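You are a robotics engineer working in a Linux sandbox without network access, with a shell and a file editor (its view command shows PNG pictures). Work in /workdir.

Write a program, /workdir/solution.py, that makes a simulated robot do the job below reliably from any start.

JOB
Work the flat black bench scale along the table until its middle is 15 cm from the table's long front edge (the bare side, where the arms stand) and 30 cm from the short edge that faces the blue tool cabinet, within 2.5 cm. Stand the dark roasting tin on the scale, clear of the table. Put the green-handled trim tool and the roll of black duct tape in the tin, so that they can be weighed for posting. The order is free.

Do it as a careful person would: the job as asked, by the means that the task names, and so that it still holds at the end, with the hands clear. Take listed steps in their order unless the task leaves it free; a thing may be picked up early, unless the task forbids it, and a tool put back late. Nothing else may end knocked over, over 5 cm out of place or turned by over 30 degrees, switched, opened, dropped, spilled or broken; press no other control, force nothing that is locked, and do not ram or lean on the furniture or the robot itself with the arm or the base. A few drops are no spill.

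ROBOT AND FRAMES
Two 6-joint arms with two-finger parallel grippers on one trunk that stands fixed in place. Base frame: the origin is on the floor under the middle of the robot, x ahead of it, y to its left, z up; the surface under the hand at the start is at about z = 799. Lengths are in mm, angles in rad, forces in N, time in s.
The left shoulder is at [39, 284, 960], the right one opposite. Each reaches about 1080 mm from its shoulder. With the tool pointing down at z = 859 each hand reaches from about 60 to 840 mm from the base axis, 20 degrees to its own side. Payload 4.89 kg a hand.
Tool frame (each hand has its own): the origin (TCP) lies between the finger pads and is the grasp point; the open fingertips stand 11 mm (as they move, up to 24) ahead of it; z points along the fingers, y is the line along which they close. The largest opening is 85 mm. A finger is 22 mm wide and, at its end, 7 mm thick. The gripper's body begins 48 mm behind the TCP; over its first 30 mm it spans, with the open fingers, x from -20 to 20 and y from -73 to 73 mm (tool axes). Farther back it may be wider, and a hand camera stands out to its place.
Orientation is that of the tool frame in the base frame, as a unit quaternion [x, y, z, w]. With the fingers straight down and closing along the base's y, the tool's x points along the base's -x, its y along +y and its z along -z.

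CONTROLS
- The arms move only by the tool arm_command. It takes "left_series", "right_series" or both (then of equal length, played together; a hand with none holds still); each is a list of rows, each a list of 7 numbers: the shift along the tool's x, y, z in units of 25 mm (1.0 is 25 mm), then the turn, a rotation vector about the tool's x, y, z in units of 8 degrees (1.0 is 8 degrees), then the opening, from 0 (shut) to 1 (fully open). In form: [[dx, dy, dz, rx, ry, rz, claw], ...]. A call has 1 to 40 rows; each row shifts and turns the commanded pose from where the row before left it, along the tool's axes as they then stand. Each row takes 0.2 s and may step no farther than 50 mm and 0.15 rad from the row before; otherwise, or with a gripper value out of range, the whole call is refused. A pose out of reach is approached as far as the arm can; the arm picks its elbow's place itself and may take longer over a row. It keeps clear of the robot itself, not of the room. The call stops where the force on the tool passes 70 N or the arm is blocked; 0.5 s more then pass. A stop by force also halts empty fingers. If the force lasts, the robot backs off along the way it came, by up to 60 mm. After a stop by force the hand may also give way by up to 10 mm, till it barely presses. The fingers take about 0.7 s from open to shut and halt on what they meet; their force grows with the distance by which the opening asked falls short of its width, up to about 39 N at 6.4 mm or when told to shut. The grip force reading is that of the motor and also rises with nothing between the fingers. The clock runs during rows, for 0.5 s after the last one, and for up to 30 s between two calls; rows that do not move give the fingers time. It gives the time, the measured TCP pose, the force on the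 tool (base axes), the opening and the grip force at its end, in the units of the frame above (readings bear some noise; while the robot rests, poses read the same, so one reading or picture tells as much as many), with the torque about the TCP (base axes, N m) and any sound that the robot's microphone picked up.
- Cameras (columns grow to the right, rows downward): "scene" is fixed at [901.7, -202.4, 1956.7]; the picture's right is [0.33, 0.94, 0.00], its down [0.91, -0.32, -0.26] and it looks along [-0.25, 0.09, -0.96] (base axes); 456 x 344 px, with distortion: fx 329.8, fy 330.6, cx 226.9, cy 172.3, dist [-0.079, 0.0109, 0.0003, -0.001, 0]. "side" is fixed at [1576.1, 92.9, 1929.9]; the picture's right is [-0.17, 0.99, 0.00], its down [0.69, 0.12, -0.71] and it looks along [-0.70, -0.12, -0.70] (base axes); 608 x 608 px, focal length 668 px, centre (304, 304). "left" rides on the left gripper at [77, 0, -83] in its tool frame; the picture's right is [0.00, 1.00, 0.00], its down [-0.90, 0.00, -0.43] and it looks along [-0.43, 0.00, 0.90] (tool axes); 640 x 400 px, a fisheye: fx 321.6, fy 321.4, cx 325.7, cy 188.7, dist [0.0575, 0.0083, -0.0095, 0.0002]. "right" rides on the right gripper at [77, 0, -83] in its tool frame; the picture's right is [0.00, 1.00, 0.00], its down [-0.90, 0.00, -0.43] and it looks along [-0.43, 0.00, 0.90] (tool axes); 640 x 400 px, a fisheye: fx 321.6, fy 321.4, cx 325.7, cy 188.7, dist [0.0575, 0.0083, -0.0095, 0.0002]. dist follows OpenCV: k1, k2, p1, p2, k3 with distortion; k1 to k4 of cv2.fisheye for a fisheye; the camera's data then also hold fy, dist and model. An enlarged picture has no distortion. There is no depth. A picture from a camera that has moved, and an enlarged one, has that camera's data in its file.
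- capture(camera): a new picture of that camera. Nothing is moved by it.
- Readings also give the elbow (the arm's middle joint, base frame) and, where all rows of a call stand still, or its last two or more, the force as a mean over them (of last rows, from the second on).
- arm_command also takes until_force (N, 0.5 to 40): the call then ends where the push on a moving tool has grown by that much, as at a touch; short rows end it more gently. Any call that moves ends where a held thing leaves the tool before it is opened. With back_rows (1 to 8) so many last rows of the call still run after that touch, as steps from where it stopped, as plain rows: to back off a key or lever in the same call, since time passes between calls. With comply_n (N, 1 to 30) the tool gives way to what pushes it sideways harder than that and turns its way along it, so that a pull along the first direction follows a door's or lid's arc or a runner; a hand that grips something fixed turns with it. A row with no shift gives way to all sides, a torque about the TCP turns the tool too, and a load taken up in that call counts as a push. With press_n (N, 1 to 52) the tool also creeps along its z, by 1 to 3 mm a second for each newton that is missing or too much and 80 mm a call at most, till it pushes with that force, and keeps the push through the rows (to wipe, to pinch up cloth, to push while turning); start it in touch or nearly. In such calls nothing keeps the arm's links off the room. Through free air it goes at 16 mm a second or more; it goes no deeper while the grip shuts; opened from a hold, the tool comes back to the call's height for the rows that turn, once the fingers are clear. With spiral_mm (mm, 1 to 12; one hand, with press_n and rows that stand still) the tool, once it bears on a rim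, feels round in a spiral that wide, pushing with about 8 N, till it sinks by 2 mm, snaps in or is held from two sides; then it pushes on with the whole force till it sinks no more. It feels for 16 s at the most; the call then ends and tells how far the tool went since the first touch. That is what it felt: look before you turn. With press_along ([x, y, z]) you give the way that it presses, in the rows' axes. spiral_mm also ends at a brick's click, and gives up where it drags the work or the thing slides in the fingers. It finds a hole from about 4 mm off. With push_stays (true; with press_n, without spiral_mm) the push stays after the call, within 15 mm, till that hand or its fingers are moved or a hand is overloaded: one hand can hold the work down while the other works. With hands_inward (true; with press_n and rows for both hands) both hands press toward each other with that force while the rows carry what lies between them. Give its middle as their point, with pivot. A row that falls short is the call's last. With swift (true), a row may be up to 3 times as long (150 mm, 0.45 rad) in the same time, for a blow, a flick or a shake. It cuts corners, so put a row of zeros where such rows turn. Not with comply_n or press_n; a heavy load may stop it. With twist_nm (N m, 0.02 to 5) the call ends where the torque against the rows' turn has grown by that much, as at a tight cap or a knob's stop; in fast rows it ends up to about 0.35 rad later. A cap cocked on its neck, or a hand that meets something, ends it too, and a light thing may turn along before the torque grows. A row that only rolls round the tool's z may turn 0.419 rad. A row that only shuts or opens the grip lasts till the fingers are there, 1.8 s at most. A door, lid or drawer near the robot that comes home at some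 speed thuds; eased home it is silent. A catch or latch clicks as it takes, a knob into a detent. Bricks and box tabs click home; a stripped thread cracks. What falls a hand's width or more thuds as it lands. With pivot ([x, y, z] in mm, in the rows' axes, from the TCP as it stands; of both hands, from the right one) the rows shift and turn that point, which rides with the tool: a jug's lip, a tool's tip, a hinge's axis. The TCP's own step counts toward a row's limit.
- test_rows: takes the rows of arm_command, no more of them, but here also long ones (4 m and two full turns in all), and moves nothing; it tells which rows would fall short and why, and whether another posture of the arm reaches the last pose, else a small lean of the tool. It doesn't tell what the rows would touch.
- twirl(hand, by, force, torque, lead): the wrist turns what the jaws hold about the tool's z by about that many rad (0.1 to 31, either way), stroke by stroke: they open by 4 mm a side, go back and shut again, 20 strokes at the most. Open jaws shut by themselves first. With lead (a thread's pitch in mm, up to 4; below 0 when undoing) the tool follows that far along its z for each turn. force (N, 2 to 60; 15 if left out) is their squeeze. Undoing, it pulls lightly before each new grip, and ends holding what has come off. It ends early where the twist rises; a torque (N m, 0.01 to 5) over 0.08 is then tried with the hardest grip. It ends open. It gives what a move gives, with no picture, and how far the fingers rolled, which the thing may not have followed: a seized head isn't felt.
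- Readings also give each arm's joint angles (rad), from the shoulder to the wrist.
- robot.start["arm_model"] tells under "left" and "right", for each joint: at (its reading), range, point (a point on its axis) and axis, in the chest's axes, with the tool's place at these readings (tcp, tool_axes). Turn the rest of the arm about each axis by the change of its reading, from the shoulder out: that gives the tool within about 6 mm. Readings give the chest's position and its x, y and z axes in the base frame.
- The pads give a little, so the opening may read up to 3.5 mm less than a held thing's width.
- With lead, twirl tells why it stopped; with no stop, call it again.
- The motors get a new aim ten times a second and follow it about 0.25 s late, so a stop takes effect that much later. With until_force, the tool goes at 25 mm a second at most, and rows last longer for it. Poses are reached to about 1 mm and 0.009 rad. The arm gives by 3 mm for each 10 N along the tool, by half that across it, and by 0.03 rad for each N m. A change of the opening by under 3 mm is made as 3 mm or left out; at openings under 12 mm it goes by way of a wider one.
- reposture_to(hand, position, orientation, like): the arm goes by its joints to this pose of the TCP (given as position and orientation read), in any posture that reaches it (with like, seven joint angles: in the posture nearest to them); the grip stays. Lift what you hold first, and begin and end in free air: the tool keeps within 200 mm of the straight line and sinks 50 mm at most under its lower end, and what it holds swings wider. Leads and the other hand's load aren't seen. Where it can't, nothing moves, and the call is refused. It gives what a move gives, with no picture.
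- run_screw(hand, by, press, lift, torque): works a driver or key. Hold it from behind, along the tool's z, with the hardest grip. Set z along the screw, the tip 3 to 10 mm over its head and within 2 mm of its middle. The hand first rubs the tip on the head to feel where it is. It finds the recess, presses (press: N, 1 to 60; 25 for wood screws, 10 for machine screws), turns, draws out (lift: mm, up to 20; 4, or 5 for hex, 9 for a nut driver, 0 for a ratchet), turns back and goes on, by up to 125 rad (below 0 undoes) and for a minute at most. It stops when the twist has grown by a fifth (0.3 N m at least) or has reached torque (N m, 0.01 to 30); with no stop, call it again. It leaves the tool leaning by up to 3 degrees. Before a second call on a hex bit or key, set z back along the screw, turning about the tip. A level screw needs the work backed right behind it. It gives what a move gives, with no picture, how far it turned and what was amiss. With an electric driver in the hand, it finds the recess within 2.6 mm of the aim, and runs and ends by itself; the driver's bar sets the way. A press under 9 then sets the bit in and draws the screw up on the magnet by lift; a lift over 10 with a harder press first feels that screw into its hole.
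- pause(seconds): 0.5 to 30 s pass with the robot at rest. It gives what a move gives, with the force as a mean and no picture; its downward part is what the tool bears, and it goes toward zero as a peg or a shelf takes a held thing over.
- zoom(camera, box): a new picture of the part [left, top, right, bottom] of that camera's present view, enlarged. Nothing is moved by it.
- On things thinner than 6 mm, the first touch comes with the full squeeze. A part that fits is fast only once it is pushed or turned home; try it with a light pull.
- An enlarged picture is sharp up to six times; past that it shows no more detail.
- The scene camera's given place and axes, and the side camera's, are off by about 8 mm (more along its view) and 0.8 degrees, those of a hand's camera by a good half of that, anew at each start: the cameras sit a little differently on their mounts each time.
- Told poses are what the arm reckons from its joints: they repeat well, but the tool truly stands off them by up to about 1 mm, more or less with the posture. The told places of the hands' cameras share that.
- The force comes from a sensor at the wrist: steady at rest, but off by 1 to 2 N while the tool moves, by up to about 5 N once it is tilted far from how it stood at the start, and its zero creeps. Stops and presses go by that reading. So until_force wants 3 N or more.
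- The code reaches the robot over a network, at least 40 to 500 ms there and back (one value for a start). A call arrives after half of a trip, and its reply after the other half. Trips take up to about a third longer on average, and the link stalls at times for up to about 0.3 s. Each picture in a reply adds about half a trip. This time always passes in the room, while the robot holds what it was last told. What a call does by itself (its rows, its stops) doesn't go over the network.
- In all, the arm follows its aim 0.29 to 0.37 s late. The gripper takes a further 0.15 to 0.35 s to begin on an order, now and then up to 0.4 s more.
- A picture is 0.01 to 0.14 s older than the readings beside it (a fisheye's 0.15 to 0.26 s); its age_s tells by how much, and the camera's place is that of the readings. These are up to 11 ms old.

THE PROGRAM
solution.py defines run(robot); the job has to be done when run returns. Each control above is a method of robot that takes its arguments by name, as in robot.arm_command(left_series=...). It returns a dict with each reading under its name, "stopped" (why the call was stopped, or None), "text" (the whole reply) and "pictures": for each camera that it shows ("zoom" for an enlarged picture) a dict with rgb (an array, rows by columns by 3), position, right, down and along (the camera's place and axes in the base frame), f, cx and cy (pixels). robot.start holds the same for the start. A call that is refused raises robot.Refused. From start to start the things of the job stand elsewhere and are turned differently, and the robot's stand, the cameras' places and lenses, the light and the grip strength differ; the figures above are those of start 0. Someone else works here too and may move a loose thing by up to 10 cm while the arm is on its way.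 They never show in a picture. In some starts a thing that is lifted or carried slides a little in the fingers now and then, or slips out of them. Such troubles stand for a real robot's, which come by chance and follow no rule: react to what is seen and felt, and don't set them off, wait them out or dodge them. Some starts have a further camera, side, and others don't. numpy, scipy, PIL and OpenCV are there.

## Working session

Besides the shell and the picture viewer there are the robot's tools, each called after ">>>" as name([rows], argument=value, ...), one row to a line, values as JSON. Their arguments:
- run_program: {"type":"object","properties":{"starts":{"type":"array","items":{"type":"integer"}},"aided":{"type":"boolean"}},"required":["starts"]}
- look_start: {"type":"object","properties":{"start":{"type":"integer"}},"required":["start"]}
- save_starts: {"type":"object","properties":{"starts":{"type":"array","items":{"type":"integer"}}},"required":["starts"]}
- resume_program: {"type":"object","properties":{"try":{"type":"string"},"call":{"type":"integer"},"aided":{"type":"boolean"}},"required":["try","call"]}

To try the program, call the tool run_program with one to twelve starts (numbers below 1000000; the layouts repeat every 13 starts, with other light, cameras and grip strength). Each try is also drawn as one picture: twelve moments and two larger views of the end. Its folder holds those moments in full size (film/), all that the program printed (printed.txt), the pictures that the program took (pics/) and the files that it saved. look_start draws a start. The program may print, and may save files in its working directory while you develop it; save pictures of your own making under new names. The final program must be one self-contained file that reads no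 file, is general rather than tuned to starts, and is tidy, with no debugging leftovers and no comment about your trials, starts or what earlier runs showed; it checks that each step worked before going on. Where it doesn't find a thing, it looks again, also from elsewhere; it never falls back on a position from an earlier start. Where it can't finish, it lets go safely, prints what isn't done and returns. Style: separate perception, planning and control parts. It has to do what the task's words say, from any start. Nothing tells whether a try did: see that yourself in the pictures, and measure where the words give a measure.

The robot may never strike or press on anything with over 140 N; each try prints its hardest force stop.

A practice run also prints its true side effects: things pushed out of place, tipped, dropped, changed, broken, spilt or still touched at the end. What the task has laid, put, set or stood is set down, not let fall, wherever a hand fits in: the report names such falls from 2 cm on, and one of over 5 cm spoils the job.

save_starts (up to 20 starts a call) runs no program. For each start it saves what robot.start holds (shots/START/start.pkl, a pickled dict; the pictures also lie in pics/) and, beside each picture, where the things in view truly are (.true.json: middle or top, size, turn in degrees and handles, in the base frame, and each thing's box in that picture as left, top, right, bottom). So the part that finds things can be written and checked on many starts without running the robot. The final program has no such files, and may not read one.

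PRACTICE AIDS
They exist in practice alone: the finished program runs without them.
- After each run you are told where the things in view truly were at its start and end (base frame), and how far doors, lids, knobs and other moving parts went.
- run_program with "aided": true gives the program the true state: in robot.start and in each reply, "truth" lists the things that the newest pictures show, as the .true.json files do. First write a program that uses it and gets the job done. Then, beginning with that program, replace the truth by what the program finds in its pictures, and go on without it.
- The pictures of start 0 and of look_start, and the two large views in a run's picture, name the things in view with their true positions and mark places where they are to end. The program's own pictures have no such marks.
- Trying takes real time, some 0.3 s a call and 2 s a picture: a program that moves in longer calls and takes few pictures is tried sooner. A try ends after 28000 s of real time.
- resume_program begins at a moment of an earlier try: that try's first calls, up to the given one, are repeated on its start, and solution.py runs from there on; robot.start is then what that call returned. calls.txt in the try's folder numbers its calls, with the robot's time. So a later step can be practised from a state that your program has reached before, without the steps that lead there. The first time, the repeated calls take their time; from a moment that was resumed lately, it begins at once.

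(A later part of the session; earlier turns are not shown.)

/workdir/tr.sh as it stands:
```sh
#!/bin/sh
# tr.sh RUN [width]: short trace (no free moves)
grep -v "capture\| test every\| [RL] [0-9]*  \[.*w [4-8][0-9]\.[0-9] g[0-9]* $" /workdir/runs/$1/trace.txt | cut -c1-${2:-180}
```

>>> run_program(starts=[13,14,15,16,17,18], aided=true)

```text
start 13: the program ran to its end; ended at 395 s after 194 calls; force stops 0; side effects: none; picture: runs/013_start13/film.png
truly, at the start (base frame, mm): bench scale middle [463.0, -154.0, 806.0], turned -65.0 degrees; bare table strip top [425.0, 200.0, 797.0], turned -90.0 degrees; roasting tin middle [362.0, 302.0, 822.0], turned -86.0 degrees; bench scale pan top [479.0, -146.0, 815.0], turned -65.0 degrees; trim clip tool middle [736.0, 248.0, 813.0], turned -90.0 degrees; duct tape roll middle [843.0, -449.0, 824.0], turned -90.0 degrees; flashlight middle [756.0, 302.0, 817.0], turned -58.0 degrees; 13 mm hex socket middle [807.0, 233.0, 813.0], turned 110.0 degrees; star-drive screw middle [792.0, 171.0, 806.0], turned -163.0 degrees; port gasket middle [747.0, -193.0, 869.0], turned -90.0 degrees; hose pliers middle [772.0, 102.0, 805.0], turned -90.0 degrees; near second captive bolt middle [684.0, -168.0, 842.0], slid to -0.0 (shut 0.0, open 10.0); rail bolt middle [735.0, -255.0, 853.0], turned -90.0 degrees; star-drive screw middle [803.0, 188.0, 806.0], turned -152.0 degrees; rail bolt middle [720.0, -148.0, 853.0], turned -90.0 degrees; near third captive bolt middle [700.0, -270.0, 842.0], slid to -0.0 (shut 0.0, open 10.0)
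truly, at the end (base frame, mm): bench scale middle [425.0, -298.0, 806.0], turned -65.0 degrees; bare table strip top [425.0, 200.0, 797.0], turned -90.0 degrees; roasting tin middle [447.0, -289.0, 840.0], turned -65.0 degrees; bench scale pan top [442.0, -291.0, 815.0], turned -65.0 degrees; trim clip tool middle [419.0, -300.0, 832.0], turned 157.0 degrees; duct tape roll middle [492.0, -340.0, 843.0], turned -166.0 degrees; bench scale tare button middle [371.0, -385.0, 816.0], slid to -0.0 (shut 0.0, open 2.0)
truly, parts that move: near second captive bolt slides from 0 (shut) to 10 (open) mm: -0 at the start, -0 to -0 on the way, -0 at the end; near third captive bolt slides from 0 (shut) to 10 (open) mm: -0 at the start, -0 to -0 on the way, -0 at the end; pliers handle turns from 0 (shut) to 22 (open) degrees: -0 at the start, -0 to -0 on the way, -0 at the end; lockout tail cap turns from 0 (shut) to 90 (open) degrees: 0 at the start, 0 to 0 on the way, 0 at the end; telescopic handle slides from 0 (shut) to 70 (open) mm: -0 at the start, -0 to -0 on the way, -0 at the end; bench scale tare button slides from 0 (shut) to 2 (open) mm: -0 at the start, -0 to -0 on the way, -0 at the end; near right captive bolt slides from 0 (shut) to 10 (open) mm: -0 at the start, -0 to -0 on the way, -0 at the end; far right captive bolt slides from 0 (shut) to 10 (open) mm: -0 at the start, -0 to -0 on the way, -0 at the end
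Done.

start 14: the program ran to its end; ended at 456 s after 222 calls; force stops 0; side effects: none; picture: runs/013_start14/film.png
truly, at the start (base frame, mm): bench scale middle [487.0, -133.0, 806.0], turned -65.0 degrees; bare table strip top [475.0, 200.0, 797.0], turned -90.0 degrees; roasting tin middle [498.0, 254.0, 822.0], turned 110.0 degrees; bench scale pan top [503.0, -125.0, 815.0], turned -65.0 degrees; trim clip tool middle [786.0, 248.0, 813.0], turned -90.0 degrees; duct tape roll middle [857.0, -466.0, 824.0], turned 85.0 degrees; rail bolt middle [785.0, -255.0, 853.0], turned -90.0 degrees; port gasket middle [797.0, -193.0, 869.0], turned -90.0 degrees; port gasket middle [812.0, -295.0, 869.0], turned -90.0 degrees; rail bolt middle [770.0, -148.0, 853.0], turned -90.0 degrees; near right captive bolt middle [792.0, -366.0, 849.0], slid to -0.0 (shut 0.0, open 10.0); oil-stained paper wad middle [802.0, -293.0, 832.0]; port gasket middle [781.0, -88.0, 869.0], turned -90.0 degrees; port gasket middle [866.0, -247.0, 869.0], turned -90.0 degrees; port gasket middle [850.0, -143.0, 869.0], turned -90.0 degrees; intake manifold middle [823.0, -178.0, 835.0], turned -90.0 degrees
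truly, at the end (base frame, mm): bench scale middle [481.0, -300.0, 806.0], turned -65.0 degrees; bare table strip top [475.0, 200.0, 797.0], turned -90.0 degrees; roasting tin middle [504.0, -288.0, 840.0], turned 114.0 degrees; bench scale pan top [497.0, -292.0, 815.0], turned -65.0 degrees; trim clip tool middle [477.0, -298.0, 832.0], turned 157.0 degrees; duct tape roll middle [550.0, -342.0, 843.0], turned 39.0 degrees; bench scale tare button middle [427.0, -386.0, 816.0], slid to -0.0 (shut 0.0, open 2.0)
truly, parts that move: near right captive bolt slides from 0 (shut) to 10 (open) mm: -0 at the start, -0 to -0 on the way, -0 at the end; near left captive bolt slides from 0 (shut) to 10 (open) mm: -0 at the start, -0 to -0 on the way, -0 at the end; lockout tail cap turns from 0 (shut) to 90 (open) degrees: 0 at the start, 0 to 0 on the way, 0 at the end; pliers handle turns from 0 (shut) to 22 (open) degrees: -0 at the start, -0 to -0 on the way, -0 at the end; bench scale tare button slides from 0 (shut) to 2 (open) mm: -0 at the start, -0 to -0 on the way, -0 at the end; far right captive bolt slides from 0 (shut) to 10 (open) mm: -0 at the start, -0 to -0 on the way, -0 at the end; near second captive bolt slides from 0 (shut) to 10 (open) mm: -0 at the start, -0 to -0 on the way, -0 at the end; near third captive bolt slides from 0 (shut) to 10 (open) mm: -0 at the start, -0 to -0 on the way, -0 at the end
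Done.

start 15: the program ran to its end; ended at 505 s after 244 calls; force stops 0; side effects: none; picture: runs/013_start15/film.png
truly, at the start (base frame, mm): bench scale middle [535.0, -160.0, 806.0], turned -65.0 degrees; bare table strip top [525.0, 200.0, 797.0], turned -90.0 degrees; roasting tin middle [524.0, 417.0, 822.0], turned -92.0 degrees; bench scale pan top [551.0, -153.0, 815.0], turned -65.0 degrees; trim clip tool middle [836.0, 248.0, 813.0], turned -90.0 degrees; duct tape roll middle [943.0, -449.0, 824.0], turned -90.0 degrees; bench scale tare button middle [480.0, -246.0, 816.0], slid to -0.0 (shut 0.0, open 2.0); near second captive bolt middle [784.0, -168.0, 842.0], slid to -0.0 (shut 0.0, open 10.0); rail bolt middle [835.0, -255.0, 853.0], turned -90.0 degrees; rail bolt middle [820.0, -148.0, 853.0], turned -90.0 degrees; port gasket middle [847.0, -193.0, 869.0], turned -90.0 degrees; port gasket middle [862.0, -295.0, 869.0], turned -90.0 degrees; port gasket middle [831.0, -88.0, 869.0], turned -90.0 degrees; near right captive bolt middle [842.0, -366.0, 849.0], slid to -0.0 (shut 0.0, open 10.0); oil-stained paper wad middle [852.0, -293.0, 832.0]; port gasket middle [900.0, -143.0, 869.0], turned -90.0 degrees
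truly, at the end (base frame, mm): bench scale middle [528.0, -300.0, 806.0], turned -74.0 degrees; bare table strip top [525.0, 200.0, 797.0], turned -90.0 degrees; roasting tin middle [553.0, -294.0, 840.0], turned -75.0 degrees; bench scale pan top [545.0, -295.0, 815.0], turned -74.0 degrees; trim clip tool middle [522.0, -299.0, 832.0], turned 147.0 degrees; duct tape roll middle [589.0, -356.0, 843.0], turned -150.0 degrees; bench scale tare button middle [460.0, -376.0, 816.0], slid to -0.0 (shut 0.0, open 2.0)
truly, parts that move: bench scale tare button slides from 0 (shut) to 2 (open) mm: -0 at the start, -0 to -0 on the way, -0 at the end; near second captive bolt slides from 0 (shut) to 10 (open) mm: -0 at the start, -0 to -0 on the way, -0 at the end; near right captive bolt slides from 0 (shut) to 10 (open) mm: -0 at the start, -0 to -0 on the way, -0 at the end; pliers handle turns from 0 (shut) to 22 (open) degrees: -0 at the start, -0 to -0 on the way, -0 at the end; lockout tail cap turns from 0 (shut) to 90 (open) degrees: 0 at the start, 0 to 0 on the way, 0 at the end; flashlight button slides from 0 (shut) to 2 (open) mm: -0 at the start, -0 to -0 on the way, -0 at the end; near third captive bolt slides from 0 (shut) to 10 (open) mm: -0 at the start, -0 to -0 on the way, -0 at the end; far right captive bolt slides from 0 (shut) to 10 (open) mm: -0 at the start, -0 to -0 on the way, -0 at the end
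Looking again: dropped on purpose.
Done.

start 16: the program ran to its end; ended at 566 s after 260 calls; force stops 0; side effects: none; picture: runs/013_start16/film.png
truly, at the start (base frame, mm): bench scale middle [498.0, -188.0, 806.0], turned -65.0 degrees; bare table strip top [475.0, 150.0, 797.0], turned -90.0 degrees; roasting tin middle [438.0, 304.0, 822.0], turned 78.0 degrees; bench scale pan top [514.0, -180.0, 815.0], turned -65.0 degrees; trim clip tool middle [786.0, 198.0, 813.0], turned -90.0 degrees; duct tape roll middle [893.0, -499.0, 824.0], turned -90.0 degrees; rail bolt middle [785.0, -305.0, 853.0], turned -90.0 degrees; port gasket middle [812.0, -345.0, 869.0], turned -90.0 degrees; near right captive bolt middle [792.0, -416.0, 849.0], slid to -0.0 (shut 0.0, open 10.0); near second captive bolt middle [733.0, -218.0, 842.0], slid to -0.0 (shut 0.0, open 10.0); port gasket middle [797.0, -243.0, 869.0], turned -90.0 degrees; oil-stained paper wad middle [802.0, -343.0, 832.0]; rail bolt middle [770.0, -198.0, 853.0], turned -90.0 degrees; dust cap middle [754.0, -478.0, 811.0], turned -90.0 degrees; bench scale tare button middle [443.0, -274.0, 816.0], slid to -0.0 (shut 0.0, open 2.0); port gasket middle [866.0, -297.0, 869.0], turned -90.0 degrees
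truly, at the end (base frame, mm): bench scale middle [480.0, -353.0, 806.0], turned -65.0 degrees; bare table strip top [475.0, 150.0, 797.0], turned -90.0 degrees; roasting tin middle [500.0, -345.0, 840.0], turned 115.0 degrees; bench scale pan top [496.0, -346.0, 815.0], turned -65.0 degrees; trim clip tool middle [457.0, -259.0, 878.0], turned 158.0 degrees; duct tape roll middle [547.0, -400.0, 843.0], turned -17.0 degrees; bench scale tare button middle [425.0, -439.0, 816.0], slid to -0.0 (shut 0.0, open 2.0)
truly, parts that move: near right captive bolt slides from 0 (shut) to 10 (open) mm: -0 at the start, -0 to -0 on the way, -0 at the end; near second captive bolt slides from 0 (shut) to 10 (open) mm: -0 at the start, -0 to -0 on the way, -0 at the end; bench scale tare button slides from 0 (shut) to 2 (open) mm: -0 at the start, -0 to -0 on the way, -0 at the end; lockout tail cap turns from 0 (shut) to 90 (open) degrees: 0 at the start, 0 to 0 on the way, 0 at the end; near third captive bolt slides from 0 (shut) to 10 (open) mm: -0 at the start, -0 to -0 on the way, -0 at the end; far right captive bolt slides from 0 (shut) to 10 (open) mm: -0 at the start, -0 to -0 on the way, -0 at the end; near left captive bolt slides from 0 (shut) to 10 (open) mm: -0 at the start, -0 to -0 on the way, -0 at the end; swivel drive turns from -10 (shut) to 115 (open) degrees: 0 at the start, 0 to 0 on the way, 0 at the end
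Looking again: the trim tool slipped out of the fingers.
Looking again: the trim tool slipped out of the fingers.
Looking again: dropped on purpose.
Looking again: the trim tool is no longer where it was seen.
Looking again: the trim tool is no longer where it was seen.
Looking again: the trim tool is no longer where it was seen.
Not done: the trim tool in the tin.

start 17: the program ran to its end; ended at 436 s after 244 calls; force stops 0; side effects: none; picture: runs/013_start17/film.png
truly, at the start (base frame, mm): bench scale middle [485.0, -106.0, 806.0], turned -65.0 degrees; bare table strip top [475.0, 250.0, 797.0], turned -90.0 degrees; roasting tin middle [502.0, 404.0, 822.0], turned 84.0 degrees; bench scale pan top [501.0, -98.0, 815.0], turned -65.0 degrees; trim clip tool middle [786.0, 298.0, 813.0], turned -90.0 degrees; duct tape roll middle [893.0, -399.0, 824.0], turned -90.0 degrees; bench scale tare button middle [430.0, -192.0, 816.0], slid to -0.0 (shut 0.0, open 2.0); flashlight middle [806.0, 352.0, 817.0], turned -58.0 degrees; near third captive bolt middle [750.0, -220.0, 842.0], slid to -0.0 (shut 0.0, open 10.0); hose pliers middle [822.0, 152.0, 805.0], turned -90.0 degrees; star-drive screw middle [842.0, 221.0, 806.0], turned -163.0 degrees; 13 mm hex socket middle [857.0, 283.0, 813.0], turned 110.0 degrees; near left captive bolt middle [742.0, 23.0, 847.0], slid to -0.0 (shut 0.0, open 10.0); pliers handle middle [811.0, 134.0, 805.0], turned to -0.0 degrees (shut 0.0, open 22.0); near second captive bolt middle [734.0, -118.0, 842.0], slid to -0.0 (shut 0.0, open 10.0); rusty hex screw middle [849.0, 211.0, 806.0], turned -172.0 degrees
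truly, at the end (base frame, mm): bench scale middle [479.0, -249.0, 806.0], turned -65.0 degrees; bare table strip top [475.0, 250.0, 797.0], turned -90.0 degrees; roasting tin middle [507.0, -242.0, 840.0], turned 114.0 degrees; bench scale pan top [496.0, -241.0, 815.0], turned -65.0 degrees; trim clip tool middle [482.0, -251.0, 832.0], turned 158.0 degrees; duct tape roll middle [555.0, -296.0, 843.0], turned -56.0 degrees
truly, parts that move: bench scale tare button slides from 0 (shut) to 2 (open) mm: -0 at the start, -0 to -0 on the way, -0 at the end; near third captive bolt slides from 0 (shut) to 10 (open) mm: -0 at the start, -0 to -0 on the way, -0 at the end; near left captive bolt slides from 0 (shut) to 10 (open) mm: -0 at the start, -0 to -0 on the way, -0 at the end; pliers handle turns from 0 (shut) to 22 (open) degrees: -0 at the start, -0 to -0 on the way, -0 at the end; near second captive bolt slides from 0 (shut) to 10 (open) mm: -0 at the start, -0 to -0 on the way, -0 at the end; far left captive bolt slides from 0 (shut) to 10 (open) mm: -0 at the start, -0 to -0 on the way, -0 at the end; telescopic handle slides from 0 (shut) to 70 (open) mm: -0 at the start, -0 to -0 on the way, -0 at the end; flashlight button slides from 0 (shut) to 2 (open) mm: -0 at the start, -0 to -0 on the way, -0 at the end
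Looking again: dropped on purpose.
Looking again: the tape is not to be seen.
Looking again: the tape is no longer where it was seen.
Looking again: the tape is no longer where it was seen.
Done.

start 18: the program ran to its end; ended at 315 s after 168 calls; force stops 0; side effects: dust cap was pushed out of place; picture: runs/013_start18/film.png
truly, at the start (base frame, mm): bench scale middle [480.0, -138.0, 806.0], turned -65.0 degrees; bare table strip top [475.0, 200.0, 797.0], turned -90.0 degrees; roasting tin middle [474.0, 366.0, 822.0], turned -53.0 degrees; bench scale pan top [496.0, -130.0, 815.0], turned -65.0 degrees; trim clip tool middle [786.0, 248.0, 813.0], turned -90.0 degrees; duct tape roll middle [893.0, -449.0, 824.0], turned -90.0 degrees; bench scale tare button middle [425.0, -224.0, 816.0], slid to -0.0 (shut 0.0, open 2.0); near third captive bolt middle [750.0, -270.0, 842.0], slid to -0.0 (shut 0.0, open 10.0); near second captive bolt middle [734.0, -168.0, 842.0], slid to -0.0 (shut 0.0, open 10.0); flashlight middle [806.0, 302.0, 817.0], turned -58.0 degrees; rail bolt middle [785.0, -255.0, 853.0], turned -90.0 degrees; port gasket middle [797.0, -193.0, 869.0], turned -90.0 degrees; port gasket middle [812.0, -295.0, 869.0], turned -90.0 degrees; rail bolt middle [770.0, -148.0, 853.0], turned -90.0 degrees; near right captive bolt middle [792.0, -366.0, 849.0], slid to -0.0 (shut 0.0, open 10.0); oil-stained paper wad middle [802.0, -293.0, 832.0]
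truly, at the end (base frame, mm): bench scale middle [479.0, -301.0, 806.0], turned -65.0 degrees; bare table strip top [475.0, 200.0, 797.0], turned -90.0 degrees; roasting tin middle [503.0, -292.0, 840.0], turned -66.0 degrees; bench scale pan top [495.0, -294.0, 815.0], turned -65.0 degrees; trim clip tool middle [473.0, -303.0, 832.0], turned 156.0 degrees; duct tape roll middle [747.0, -396.0, 857.0], turned -41.0 degrees; bench scale tare button middle [424.0, -387.0, 816.0], slid to -0.0 (shut 0.0, open 2.0)
truly, parts that move: bench scale tare button slides from 0 (shut) to 2 (open) mm: -0 at the start, -0 to -0 on the way, -0 at the end; near third captive bolt slides from 0 (shut) to 10 (open) mm: -0 at the start, -0 to -0 on the way, -0 at the end; near second captive bolt slides from 0 (shut) to 10 (open) mm: -0 at the start, -0 to -0 on the way, -0 at the end; near right captive bolt slides from 0 (shut) to 10 (open) mm: -0 at the start, -0 to -0 on the way, -0 at the end; lockout tail cap turns from 0 (shut) to 90 (open) degrees: 0 at the start, 0 to 0 on the way, 0 at the end; pliers handle turns from 0 (shut) to 22 (open) degrees: -0 at the start, -0 to -0 on the way, -0 at the end; far right captive bolt slides from 0 (shut) to 10 (open) mm: -0 at the start, -0 to -0 on the way, -0 at the end; near left captive bolt slides from 0 (shut) to 10 (open) mm: -0 at the start, -0 to -0 on the way, -0 at the end
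Looking again: dropped on purpose.
Looking again: the tape is no longer where it was seen.
Stopped: a move was cut short (stopped in row 2 (right hand): the held thing left the tool; the commanded pose is now the measured one).
Not done: the tape in the tin.
```

```bash
cd /workdir && ./tr.sh 013_start16 170 | awk '/search30 trim tool/{f=1} f' | grep -v "search30 tin\|search30 scale" | head -75
```

```text
 288.1     search30 trim tool (732.0 166.5 815.6 y31.6 t0.1) fit 0.97 seen 0.80 TRUE [786.0, 198.0, 813.0] y-90.0 t2 z[794.0, 832.0]
 294.9     confirm d0.5 trim tool (732.2 166.1 815.6 y31.6 t0.1) fit 0.89 seen 1.00 TRUE [786.0, 198.0, 813.0] y-90.0 t2 z[794.0, 832.0]
 303.1 #138 L 27 uf4.0 [735.5, 168.7, 825.7] y32 l0 F [0.4, -0.1, 0.5] T [-0.02, 0.06, -0.01] w 48.8 g0 
 304.5     confirm d0.1 trim tool (732.3 166.2 815.9 y31.6 t0.2) fit 0.87 seen 0.75 TRUE [786.0, 198.0, 813.0] y-90.0 t2 z[794.0, 832.0]
 307.0 #141 L 1  [735.5, 168.7, 826.1] y32 l0 F [0.0, 0.3, 1.4] T [-0.03, 0.03, 0.01] w 33.7 g44 
 308.7 #142 L 4  [734.8, 169.5, 920.9] y32 l0 F [0.1, 0.7, -0.4] T [-0.13, 0.01, -0.02] w 0.0 g35 stopped in row 4 (left hand): the held thing left the tool; 
 308.7 PRINT Looking again: the trim tool slipped out of the fingers.
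 312.5 #143 L 14  [398.8, 559.0, 1149.7] y0 l0 F [0.7, -0.5, 0.2] T [0.07, 0.11, 0.0] w 0.0 g35 
 324.8 #148 L 12  [727.6, 168.9, 1114.8] y0 l0 F [0.1, -0.2, 0.1] T [0.0, 0.03, -0.02] w 0.0 g34 
 326.1     search30 trim tool (724.2 166.9 815.4 y24.8 t0.1) fit 0.98 seen 1.00 TRUE [782.0, 192.0, 813.0] y-97.0 t2 z[794.0, 832.0]
 334.0     confirm d0.4 trim tool (724.5 166.7 815.4 y25.0 t0.1) fit 0.91 seen 1.00 TRUE [782.0, 192.0, 813.0] y-97.0 t2 z[794.0, 832.0]
 342.3 #157 L 27 uf4.0 [728.4, 168.5, 825.9] y25 l0 F [-0.2, 0.2, 0.1] T [-0.04, -0.02, -0.03] w 48.8 g0 
 343.7     confirm d0.1 trim tool (724.4 166.7 815.7 y25.0 t0.2) fit 0.86 seen 0.75 TRUE [782.0, 192.0, 813.0] y-97.0 t2 z[794.0, 832.0]
 346.2 #160 L 1  [728.4, 168.5, 826.0] y25 l0 F [-0.7, 0.4, 1.1] T [-0.04, 0.06, -0.04] w 33.7 g44 
 348.3 #161 L 4  [728.1, 168.8, 921.1] y25 l1 F [0.1, 0.3, -0.2] T [-0.06, 0.02, -0.02] w 0.0 g30 stopped in row 4 (left hand): the held thing left the tool; 
 348.3 PRINT Looking again: the trim tool slipped out of the fingers.
 352.0 #162 L 14  [400.0, 559.9, 1149.5] y-0 l1 F [0.8, -0.1, -0.3] T [-0.01, 0.15, -0.01] w 0.0 g32 
 363.4 #167 L 12  [720.7, 167.6, 1113.1] y-0 l0 F [0.5, 0.1, -0.1] T [-0.03, 0.06, 0.0] w 0.0 g33 
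 364.8     search30 trim tool (704.8 155.9 816.4 y16.4 t0.1) fit 0.95 seen 0.98 TRUE [766.0, 173.0, 813.0] y-105.0 t2 z[794.0, 832.0]
 371.6     confirm d0.3 trim tool (704.6 155.6 816.4 y16.6 t0.1) fit 0.91 seen 1.00 TRUE [766.0, 173.0, 813.0] y-105.0 t2 z[794.0, 832.0]
 379.8 #176 L 27 uf4.0 [709.2, 156.7, 825.8] y16 l0 F [0.2, 0.1, 0.2] T [-0.03, 0.04, -0.01] w 48.5 g0 
 381.3     confirm d0.3 trim tool (704.3 155.6 816.3 y16.7 t0.1) fit 0.85 seen 0.75 TRUE [766.0, 173.0, 813.0] y-105.0 t2 z[794.0, 832.0]
 384.1 #179 L 1  [709.2, 156.6, 826.2] y16 l0 F [0.1, -0.5, 0.4] T [-0.03, 0.04, -0.01] w 33.7 g44 
 385.9 #180 L 4  [708.7, 156.5, 920.3] y16 l0 F [-0.3, 0.3, -1.3] T [-0.04, -0.02, -0.03] w 33.7 g44 
 387.3     held trim tool (701.9 155.0 908.4 y16.5 t4.5) fit 0.84 seen 0.71 TRUE [762.0, 172.0, 904.0] y-105.0 t4 z[880.0, 927.0]
 387.3         moved in hand [-2.3  0.1 -1.8] [0.7 4.6 0.1]
 397.4 #183 L 40  [452.0, -183.2, 922.8] y-80 l5 F [-0.1, 0.1, -1.4] T [-0.05, -0.01, -0.03] w 33.2 g44 
 398.6 #184 L 1  [450.2, -208.4, 923.0] y-80 l5 F [0.4, 0.2, -1.4] T [-0.05, 0.05, -0.03] w 33.2 g44 
 404.1 PRINT Looking again: dropped on purpose.
 412.9     search30 trim tool (445.6 -189.0 849.1 y-79.0 t3.8) fit 0.84 seen 1.00 TRUE [456.0, -258.0, 878.0] y158.0 t2 z[858.0, 897.0]
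 423.1     search30 trim tool (462.2 -208.8 817.3 y-78.2 t0.4) fit 0.70 seen 1.00 TRUE [456.0, -258.0, 878.0] y158.0 t2 z[858.0, 897.0]
 423.1     search30 trim tool (454.4 -203.6 843.3 y-78.7 t0.5) fit 0.72 seen 1.00 TRUE [456.0, -258.0, 878.0] y158.0 t2 z[858.0, 897.0]
 423.1     search190 trim tool (462.2 -208.8 817.3 y-78.2 t0.4) fit 0.70 seen 1.00 TRUE [456.0, -258.0, 878.0] y158.0 t2 z[858.0, 897.0]
 423.1     search30 trim tool (454.4 -203.6 843.3 y-78.7 t0.5) fit 0.72 seen 1.00 TRUE [456.0, -258.0, 878.0] y158.0 t2 z[858.0, 897.0]
 429.8     search30 trim tool (447.8 -196.1 854.1 y-79.9 t5.1) fit 0.85 seen 1.00 TRUE [456.0, -258.0, 878.0] y158.0 t2 z[858.0, 897.0]
 439.3     confirm d1.0 trim tool (446.8 -196.4 854.2 y-80.3 t5.1) fit 0.40 seen 0.96 TRUE [456.0, -258.0, 878.0] y158.0 t2 z[858.0, 897.0]
 439.3 PRINT Looking again: the trim tool is no longer where it was seen.
 448.9     search30 trim tool (448.7 -174.8 817.9 y-78.4 t0.3) fit 0.73 seen 1.00 TRUE [456.0, -258.0, 878.0] y158.0 t2 z[858.0, 897.0]
 459.9     search30 trim tool (453.4 -205.6 848.5 y-80.8 t8.7) fit 0.77 seen 1.00 TRUE [456.0, -258.0, 878.0] y158.0 t2 z[858.0, 897.0]
 459.9     search30 trim tool (452.8 -205.5 850.3 y-80.7 t8.7) fit 0.75 seen 1.00 TRUE [456.0, -258.0, 878.0] y158.0 t2 z[858.0, 897.0]
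 467.9     confirm d2.6 trim tool (450.3 -206.2 850.5 y-81.4 t8.7) fit 0.27 seen 1.00 TRUE [456.0, -258.0, 878.0] y158.0 t2 z[858.0, 897.0]
 467.9 PRINT Looking again: the trim tool is no longer where it was seen.
 477.5     search30 trim tool (443.6 -194.0 872.3 y-79.0 t4.8) fit 0.96 seen 1.00 TRUE [456.0, -258.0, 878.0] y158.0 t2 z[858.0, 897.0]
 477.5     search30 trim tool (449.1 -175.0 816.6 y-78.3 t0.3) fit 0.73 seen 1.00 TRUE [456.0, -258.0, 878.0] y158.0 t2 z[858.0, 897.0]
 489.1     search30 trim tool (460.3 -187.6 815.7 y-78.5 t0.2) fit 0.54 seen 1.00 TRUE [456.0, -258.0, 878.0] y158.0 t2 z[858.0, 897.0]
 489.1     search190 trim tool (453.5 -205.4 846.9 y-80.9 t9.2) fit 0.77 seen 1.00 TRUE [456.0, -258.0, 878.0] y158.0 t2 z[858.0, 897.0]
 489.1     search30 trim tool (452.6 -205.3 850.3 y-80.8 t8.8) fit 0.77 seen 1.00 TRUE [456.0, -258.0, 878.0] y158.0 t2 z[858.0, 897.0]
 497.6     confirm d2.2 trim tool (450.5 -205.8 850.4 y-81.5 t8.8) fit 0.29 seen 0.99 TRUE [456.0, -258.0, 878.0] y158.0 t2 z[858.0, 897.0]
 497.6 PRINT Looking again: the trim tool is no longer where it was seen.
 507.6     search30 trim tool (443.2 -194.5 874.2 y-79.1 t4.5) fit 0.96 seen 1.00 TRUE [456.0, -258.0, 878.0] y158.0 t2 z[858.0, 897.0]
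 507.6     search30 trim tool (448.4 -173.0 818.0 y-78.4 t0.2) fit 0.73 seen 1.00 TRUE [456.0, -258.0, 878.0] y158.0 t2 z[858.0, 897.0]
 514.4     search30 tape (888.6 -498.7 852.5 y0.0 t0.1) fit 1.00 seen 1.00 TRUE [893.0, -499.0, 824.0] y-90.0 t0 z[800.0, 849.0]
 522.2     confirm d2.7 tape (891.2 -497.8 852.5 y30.0 t0.0) fit 1.00 seen 0.79 TRUE [893.0, -499.0, 824.0] y-90.0 t0 z[800.0, 849.0]
 529.4 #241 R 22 uf4.0 [932.7, -474.0, 840.5] y-60 l0 F [-0.4, -0.4, 1.1] T [0.06, -0.04, 0.0] w 43.5 g0 
 530.8     confirm d0.7 tape (891.3 -497.1 852.3 y30.0 t0.3) fit 0.70 seen 0.63 TRUE [893.0, -499.0, 824.0] y-90.0 t0 z[800.0, 849.0]
 533.3 #244 R 1  [932.7, -474.0, 840.7] y-60 l0 F [-0.3, -0.5, 1.6] T [-0.06, 0.08, 0.01] w 21.6 g44 
 535.1 #245 R 4  [930.3, -474.8, 932.3] y-60 l1 F [-0.4, -0.4, -2.4] T [0.14, -0.18, -0.02] w 21.6 g44 
 536.5     held tape (891.2 -494.1 946.6 y30.1 t3.0) fit 0.78 seen 0.51 TRUE [889.0, -500.0, 913.0] y-91.0 t1 z[887.0, 938.0]
 536.5         moved in hand [4.3 2.7 2.4] [ 0.1 -2.9  0.1]
 541.5 #248 R 16  [533.6, -355.3, 929.6] y15 l2 F [0.4, -0.7, -2.0] T [0.24, 0.1, -0.03] w 21.6 g44 
 542.9     held tape (542.4 -397.3 944.1 y105.6 t1.1) fit 0.84 seen 0.52 TRUE [547.0, -402.0, 913.0] y-16.0 t2 z[885.0, 940.0]
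 542.9         moved in hand [-0.2 -0.  -2. ] [0.1 1.2 0.3]
 542.9     confirm d1.0 tin (496.5 -343.3 868.2 y24.3 t0.1) fit 0.85 seen 0.30 TRUE [500.0, -344.0, 840.0] y115.0 t0 z[815.0, 865.0]
 545.1 #251 R 1  [534.4, -353.2, 931.0] y14 l2 F [-0.2, -0.9, -2.3] T [0.27, 0.0, -0.02] w 21.6 g44 
 551.1 #252 R 29 uf5.5 [534.6, -352.1, 862.8] y14 l2 F [-0.5, -0.4, -1.5] T [0.24, -0.02, -0.01] w 21.6 g44 stopped in row 25 (right hand): the force on the tool change
 552.5     held tape (542.2 -394.5 877.5 y104.5 t1.0) fit 0.86 seen 0.52 TRUE [547.0, -399.0, 845.0] y-17.0 t1 z[819.0, 871.0]
 552.5         moved in hand [0.3 0.6 1. ] [ 0.2 -1.   0. ]
 560.9     search30 tape (541.9 -399.3 874.3 y0.0 t0.6) fit 1.00 seen 1.00 TRUE [547.0, -400.0, 843.0] y-17.0 t0 z[819.0, 868.0]
 560.9     search30 trim tool (446.7 -189.5 847.6 y-79.1 t3.8) fit 0.85 seen 1.00 TRUE [457.0, -259.0, 878.0] y158.0 t2 z[858.0, 897.0]
 565.5 PRINT Not done: the trim tool in the tin.
```

```bash
cd /workdir && grep -v " test every" runs/013_start18/trace.txt | awk '/dropped on purpose/{f=1} f' | cut -c1-170 | grep -v "search30 tin\|search30 scale"; echo; ./tr.sh 013_start17 170 | awk '/dropped on purpose/{f=1} f' | grep  "tape\|uf" | head -40
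```

```text
 292.7 PRINT Looking again: dropped on purpose.
 295.4 #153 R 10  [471.4, -293.1, 1168.9] y0 l0 F [0.3, -0.5, -0.5] T [0.05, 0.07, -0.01] w 46.0 g0 
 296.5 #155 capture right
 296.5     search30 trim tool (463.7 -243.8 835.1 y-81.7 t0.2) fit 0.92 seen 1.00 TRUE [473.0, -303.0, 832.0] y156.0 t2 z[813.0, 851.0]
 299.8 #156 R 7  [754.1, -405.6, 1143.4] y-0 l1 F [-0.3, 0.2, 0.4] T [-0.03, -0.03, -0.01] w 46.0 g0 
 300.9 #158 capture right
 300.9     search30 tape (760.2 -410.8 849.3 y-0.0 t0.0) fit 0.39 seen 1.00 TRUE [755.0, -400.0, 856.0] y-24.0 t41 z[800.0, 912.0]
 300.9     search190 tape (867.5 -243.4 850.9 y-0.0 t0.3) fit 0.46 seen 1.00 TRUE [755.0, -400.0, 856.0] y-24.0 t41 z[800.0, 912.0]
 303.8 #159 R 8  [747.4, -421.5, 1199.0] y60 l0 F [0.0, 0.2, -0.5] T [-0.05, 0.0, 0.0] w 46.0 g0 
 304.9 #161 capture right
 304.9     search30 tape (751.3 -411.6 866.7 y-0.0 t4.1) fit 0.76 seen 1.00 TRUE [755.0, -400.0, 856.0] y-24.0 t41 z[800.0, 912.0]
 307.1 #163 R 1  [747.4, -421.3, 1198.9] y60 l0 F [0.1, -0.2, -0.3] T [0.02, 0.02, 0.01] w 43.2 g0 
 309.2 #164 R 7  [725.3, -369.6, 913.4] y30 l5 F [-11.4, -8.9, 15.0] T [-0.4, -0.04, -0.19] w 46.8 g4 
 310.3 #166 capture right
 310.3     confirm d0.4 tape (751.4 -411.1 866.7 y120.1 t4.1) fit 0.15 seen 0.77 TRUE [747.0, -396.0, 857.0] y-42.0 t42 z[790.0, 924.0]
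 310.3 PRINT Looking again: the tape is no longer where it was seen.
 311.7 #167 R 9  [704.1, -357.6, 965.7] y28 l4 F [0.3, -0.5, -0.6] T [0.07, 0.07, 0.01] w 43.9 g0 stopped in row 2 (right hand): the held thing left the tool;
 311.7 PRINT Stopped: a move was cut short (stopped in row 2 (right hand): the held thing left the tool; the commanded pose is now the measured one).
 314.6 #168 R 11  [399.5, -660.4, 1149.7] y0 l0 F [-0.1, 0.0, -0.1] T [-0.02, -0.01, 0.01] w 43.9 g0 
 314.6 PRINT Not done: the tape in the tin.

 307.8     search30 tape (572.8 -285.0 888.1 y-0.7 t23.3) fit 0.99 seen 0.88 TRUE [583.0, -280.0, 872.0] y-24.0 t35 z[806.0, 939.0]
 311.8     search30 tape (574.3 -283.2 893.4 y0.1 t6.4) fit 0.71 seen 1.00 TRUE [583.0, -280.0, 872.0] y-24.0 t35 z[806.0, 939.0]
 311.8     search190 tape (574.3 -283.2 893.4 y0.1 t6.4) fit 0.71 seen 1.00 TRUE [583.0, -280.0, 872.0] y-24.0 t35 z[806.0, 939.0]
 316.0     search30 tape (575.7 -285.4 889.0 y0.6 t12.7) fit 0.69 seen 1.00 TRUE [583.0, -280.0, 872.0] y-24.0 t35 z[806.0, 939.0]
 316.0     search190 tape (575.7 -285.4 889.0 y0.6 t12.7) fit 0.69 seen 1.00 TRUE [583.0, -280.0, 872.0] y-24.0 t35 z[806.0, 939.0]
 321.5     search30 tape (576.3 -285.9 868.0 y0.0 t0.0) fit 0.38 seen 1.00 TRUE [583.0, -280.0, 872.0] y-24.0 t35 z[806.0, 939.0]
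 321.5     search190 tape (576.3 -285.9 868.0 y0.0 t0.0) fit 0.38 seen 1.00 TRUE [583.0, -280.0, 872.0] y-24.0 t35 z[806.0, 939.0]
 325.7     search350 tape (578.3 -286.6 865.9 y-0.0 t0.2) fit 0.70 seen 0.48 TRUE [583.0, -280.0, 872.0] y-24.0 t35 z[806.0, 939.0]
 329.6     search350 tape (796.7 -24.6 849.2 y0.0 t0.1) fit 0.44 seen 1.00 TRUE [583.0, -280.0, 872.0] y-24.0 t35 z[806.0, 939.0]
 334.1     search350 tape (583.7 -267.4 859.0 y-0.6 t14.1) fit 0.67 seen 0.84 TRUE [583.0, -280.0, 872.0] y-24.0 t35 z[806.0, 939.0]
 334.1     search30 tape (577.8 -274.4 868.6 y-0.4 t11.8) fit 0.65 seen 0.83 TRUE [583.0, -280.0, 872.0] y-24.0 t35 z[806.0, 939.0]
 339.1     search350 tape (833.3 -218.9 850.6 y0.0 t0.1) fit 0.53 seen 1.00 TRUE [583.0, -280.0, 872.0] y-24.0 t35 z[806.0, 939.0]
 346.2     search350 tape (721.3 74.3 849.3 y-0.0 t0.0) fit 0.36 seen 0.64 TRUE [583.0, -280.0, 872.0] y-24.0 t35 z[806.0, 939.0]
 350.1     search350 tape (805.5 -164.8 848.2 y0.0 t0.3) fit 0.42 seen 1.00 TRUE [583.0, -280.0, 872.0] y-24.0 t35 z[806.0, 939.0]
 354.8     search350 tape (666.1 460.3 849.0 y-0.0 t0.0) fit 0.19 seen 0.89 TRUE [583.0, -280.0, 872.0] y-24.0 t35 z[806.0, 939.0]
 359.6     search350 tape (734.7 691.4 846.9 y-0.0 t0.5) fit 0.53 seen 1.00 TRUE [583.0, -280.0, 872.0] y-24.0 t35 z[806.0, 939.0]
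 359.6 PRINT Looking again: the tape is not to be seen.
 367.4     search30 tape (572.5 -284.9 888.1 y-0.8 t23.9) fit 0.99 seen 0.88 TRUE [583.0, -280.0, 872.0] y-24.0 t35 z[806.0, 939.0]
 371.2     search30 tape (574.3 -283.6 893.3 y0.1 t6.7) fit 0.74 seen 1.00 TRUE [583.0, -280.0, 872.0] y-24.0 t35 z[806.0, 939.0]
 376.1     confirm d0.8 tape (573.6 -283.3 893.2 y134.7 t6.7) fit 0.43 seen 0.75 TRUE [583.0, -280.0, 872.0] y-24.0 t35 z[806.0, 939.0]
 376.1 PRINT Looking again: the tape is no longer where it was seen.
 379.9     search30 tape (573.4 -285.2 886.7 y-0.2 t21.1) fit 0.95 seen 0.85 TRUE [583.0, -280.0, 872.0] y-24.0 t35 z[806.0, 939.0]
 383.9     search30 tape (574.5 -283.3 893.5 y0.1 t6.3) fit 0.74 seen 1.00 TRUE [583.0, -280.0, 872.0] y-24.0 t35 z[806.0, 939.0]
 387.9     confirm d0.6 tape (573.9 -283.4 893.5 y134.8 t6.3) fit 0.40 seen 0.76 TRUE [583.0, -280.0, 872.0] y-24.0 t35 z[806.0, 939.0]
 387.9 PRINT Looking again: the tape is no longer where it was seen.
 391.5     search30 tape (573.2 -285.0 887.6 y-0.5 t22.0) fit 0.98 seen 0.86 TRUE [583.0, -280.0, 872.0] y-24.0 t35 z[806.0, 939.0]
 396.3     search30 tape (574.1 -283.5 893.4 y0.1 t6.5) fit 0.73 seen 1.00 TRUE [583.0, -280.0, 872.0] y-24.0 t35 z[806.0, 939.0]
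 400.5     confirm d0.7 tape (573.5 -283.3 893.4 y134.7 t6.5) fit 0.42 seen 0.76 TRUE [583.0, -280.0, 872.0] y-24.0 t35 z[806.0, 939.0]
 405.3 #224 R 15 uf4.0 [541.0, -250.3, 877.6] y45 l6 F [-0.5, 0.8, 0.6] T [-0.11, -0.06, 0.02] w 42.8 g0 
 406.4     confirm d0.4 tape (573.7 -283.1 893.3 y134.7 t6.5) fit 0.41 seen 0.63 TRUE [583.0, -280.0, 872.0] y-24.0 t35 z[806.0, 939.0]
 411.2     held tape (569.5 -286.1 935.5 y134.8 t17.7) fit 0.85 seen 0.57 TRUE [577.0, -281.0, 910.0] y-25.0 t21 z[859.0, 960.0]
 416.6     held tape (554.2 -292.1 943.0 y107.1 t3.9) fit 0.76 seen 0.57 TRUE [553.0, -294.0, 913.0] y-54.0 t0 z[888.0, 938.0]
 423.5 #235 R 29 uf5.5 [547.5, -248.8, 866.6] y12 l17 F [-0.6, 1.9, -1.2] T [-0.06, -0.03, 0.01] w 22.0 g38 stopped in row 24 (right hand): the force on the tool change
 424.6 #236 R 8 uf5.5 [547.6, -248.8, 866.6] y12 l17 F [-1.1, 1.4, -1.1] T [-0.02, -0.02, 0.05] w 22.0 g38 stopped in row 3 (right hand): the force on the tool changed
 425.7     held tape (555.0 -293.5 873.4 y105.5 t4.5) fit 0.91 seen 0.57 TRUE [555.0, -296.0, 847.0] y-57.0 t4 z[819.0, 876.0]
 432.3     search30 tape (552.3 -295.7 874.4 y0.0 t0.7) fit 1.00 seen 1.00 TRUE [555.0, -296.0, 843.0] y-56.0 t0 z[819.0, 868.0]
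```

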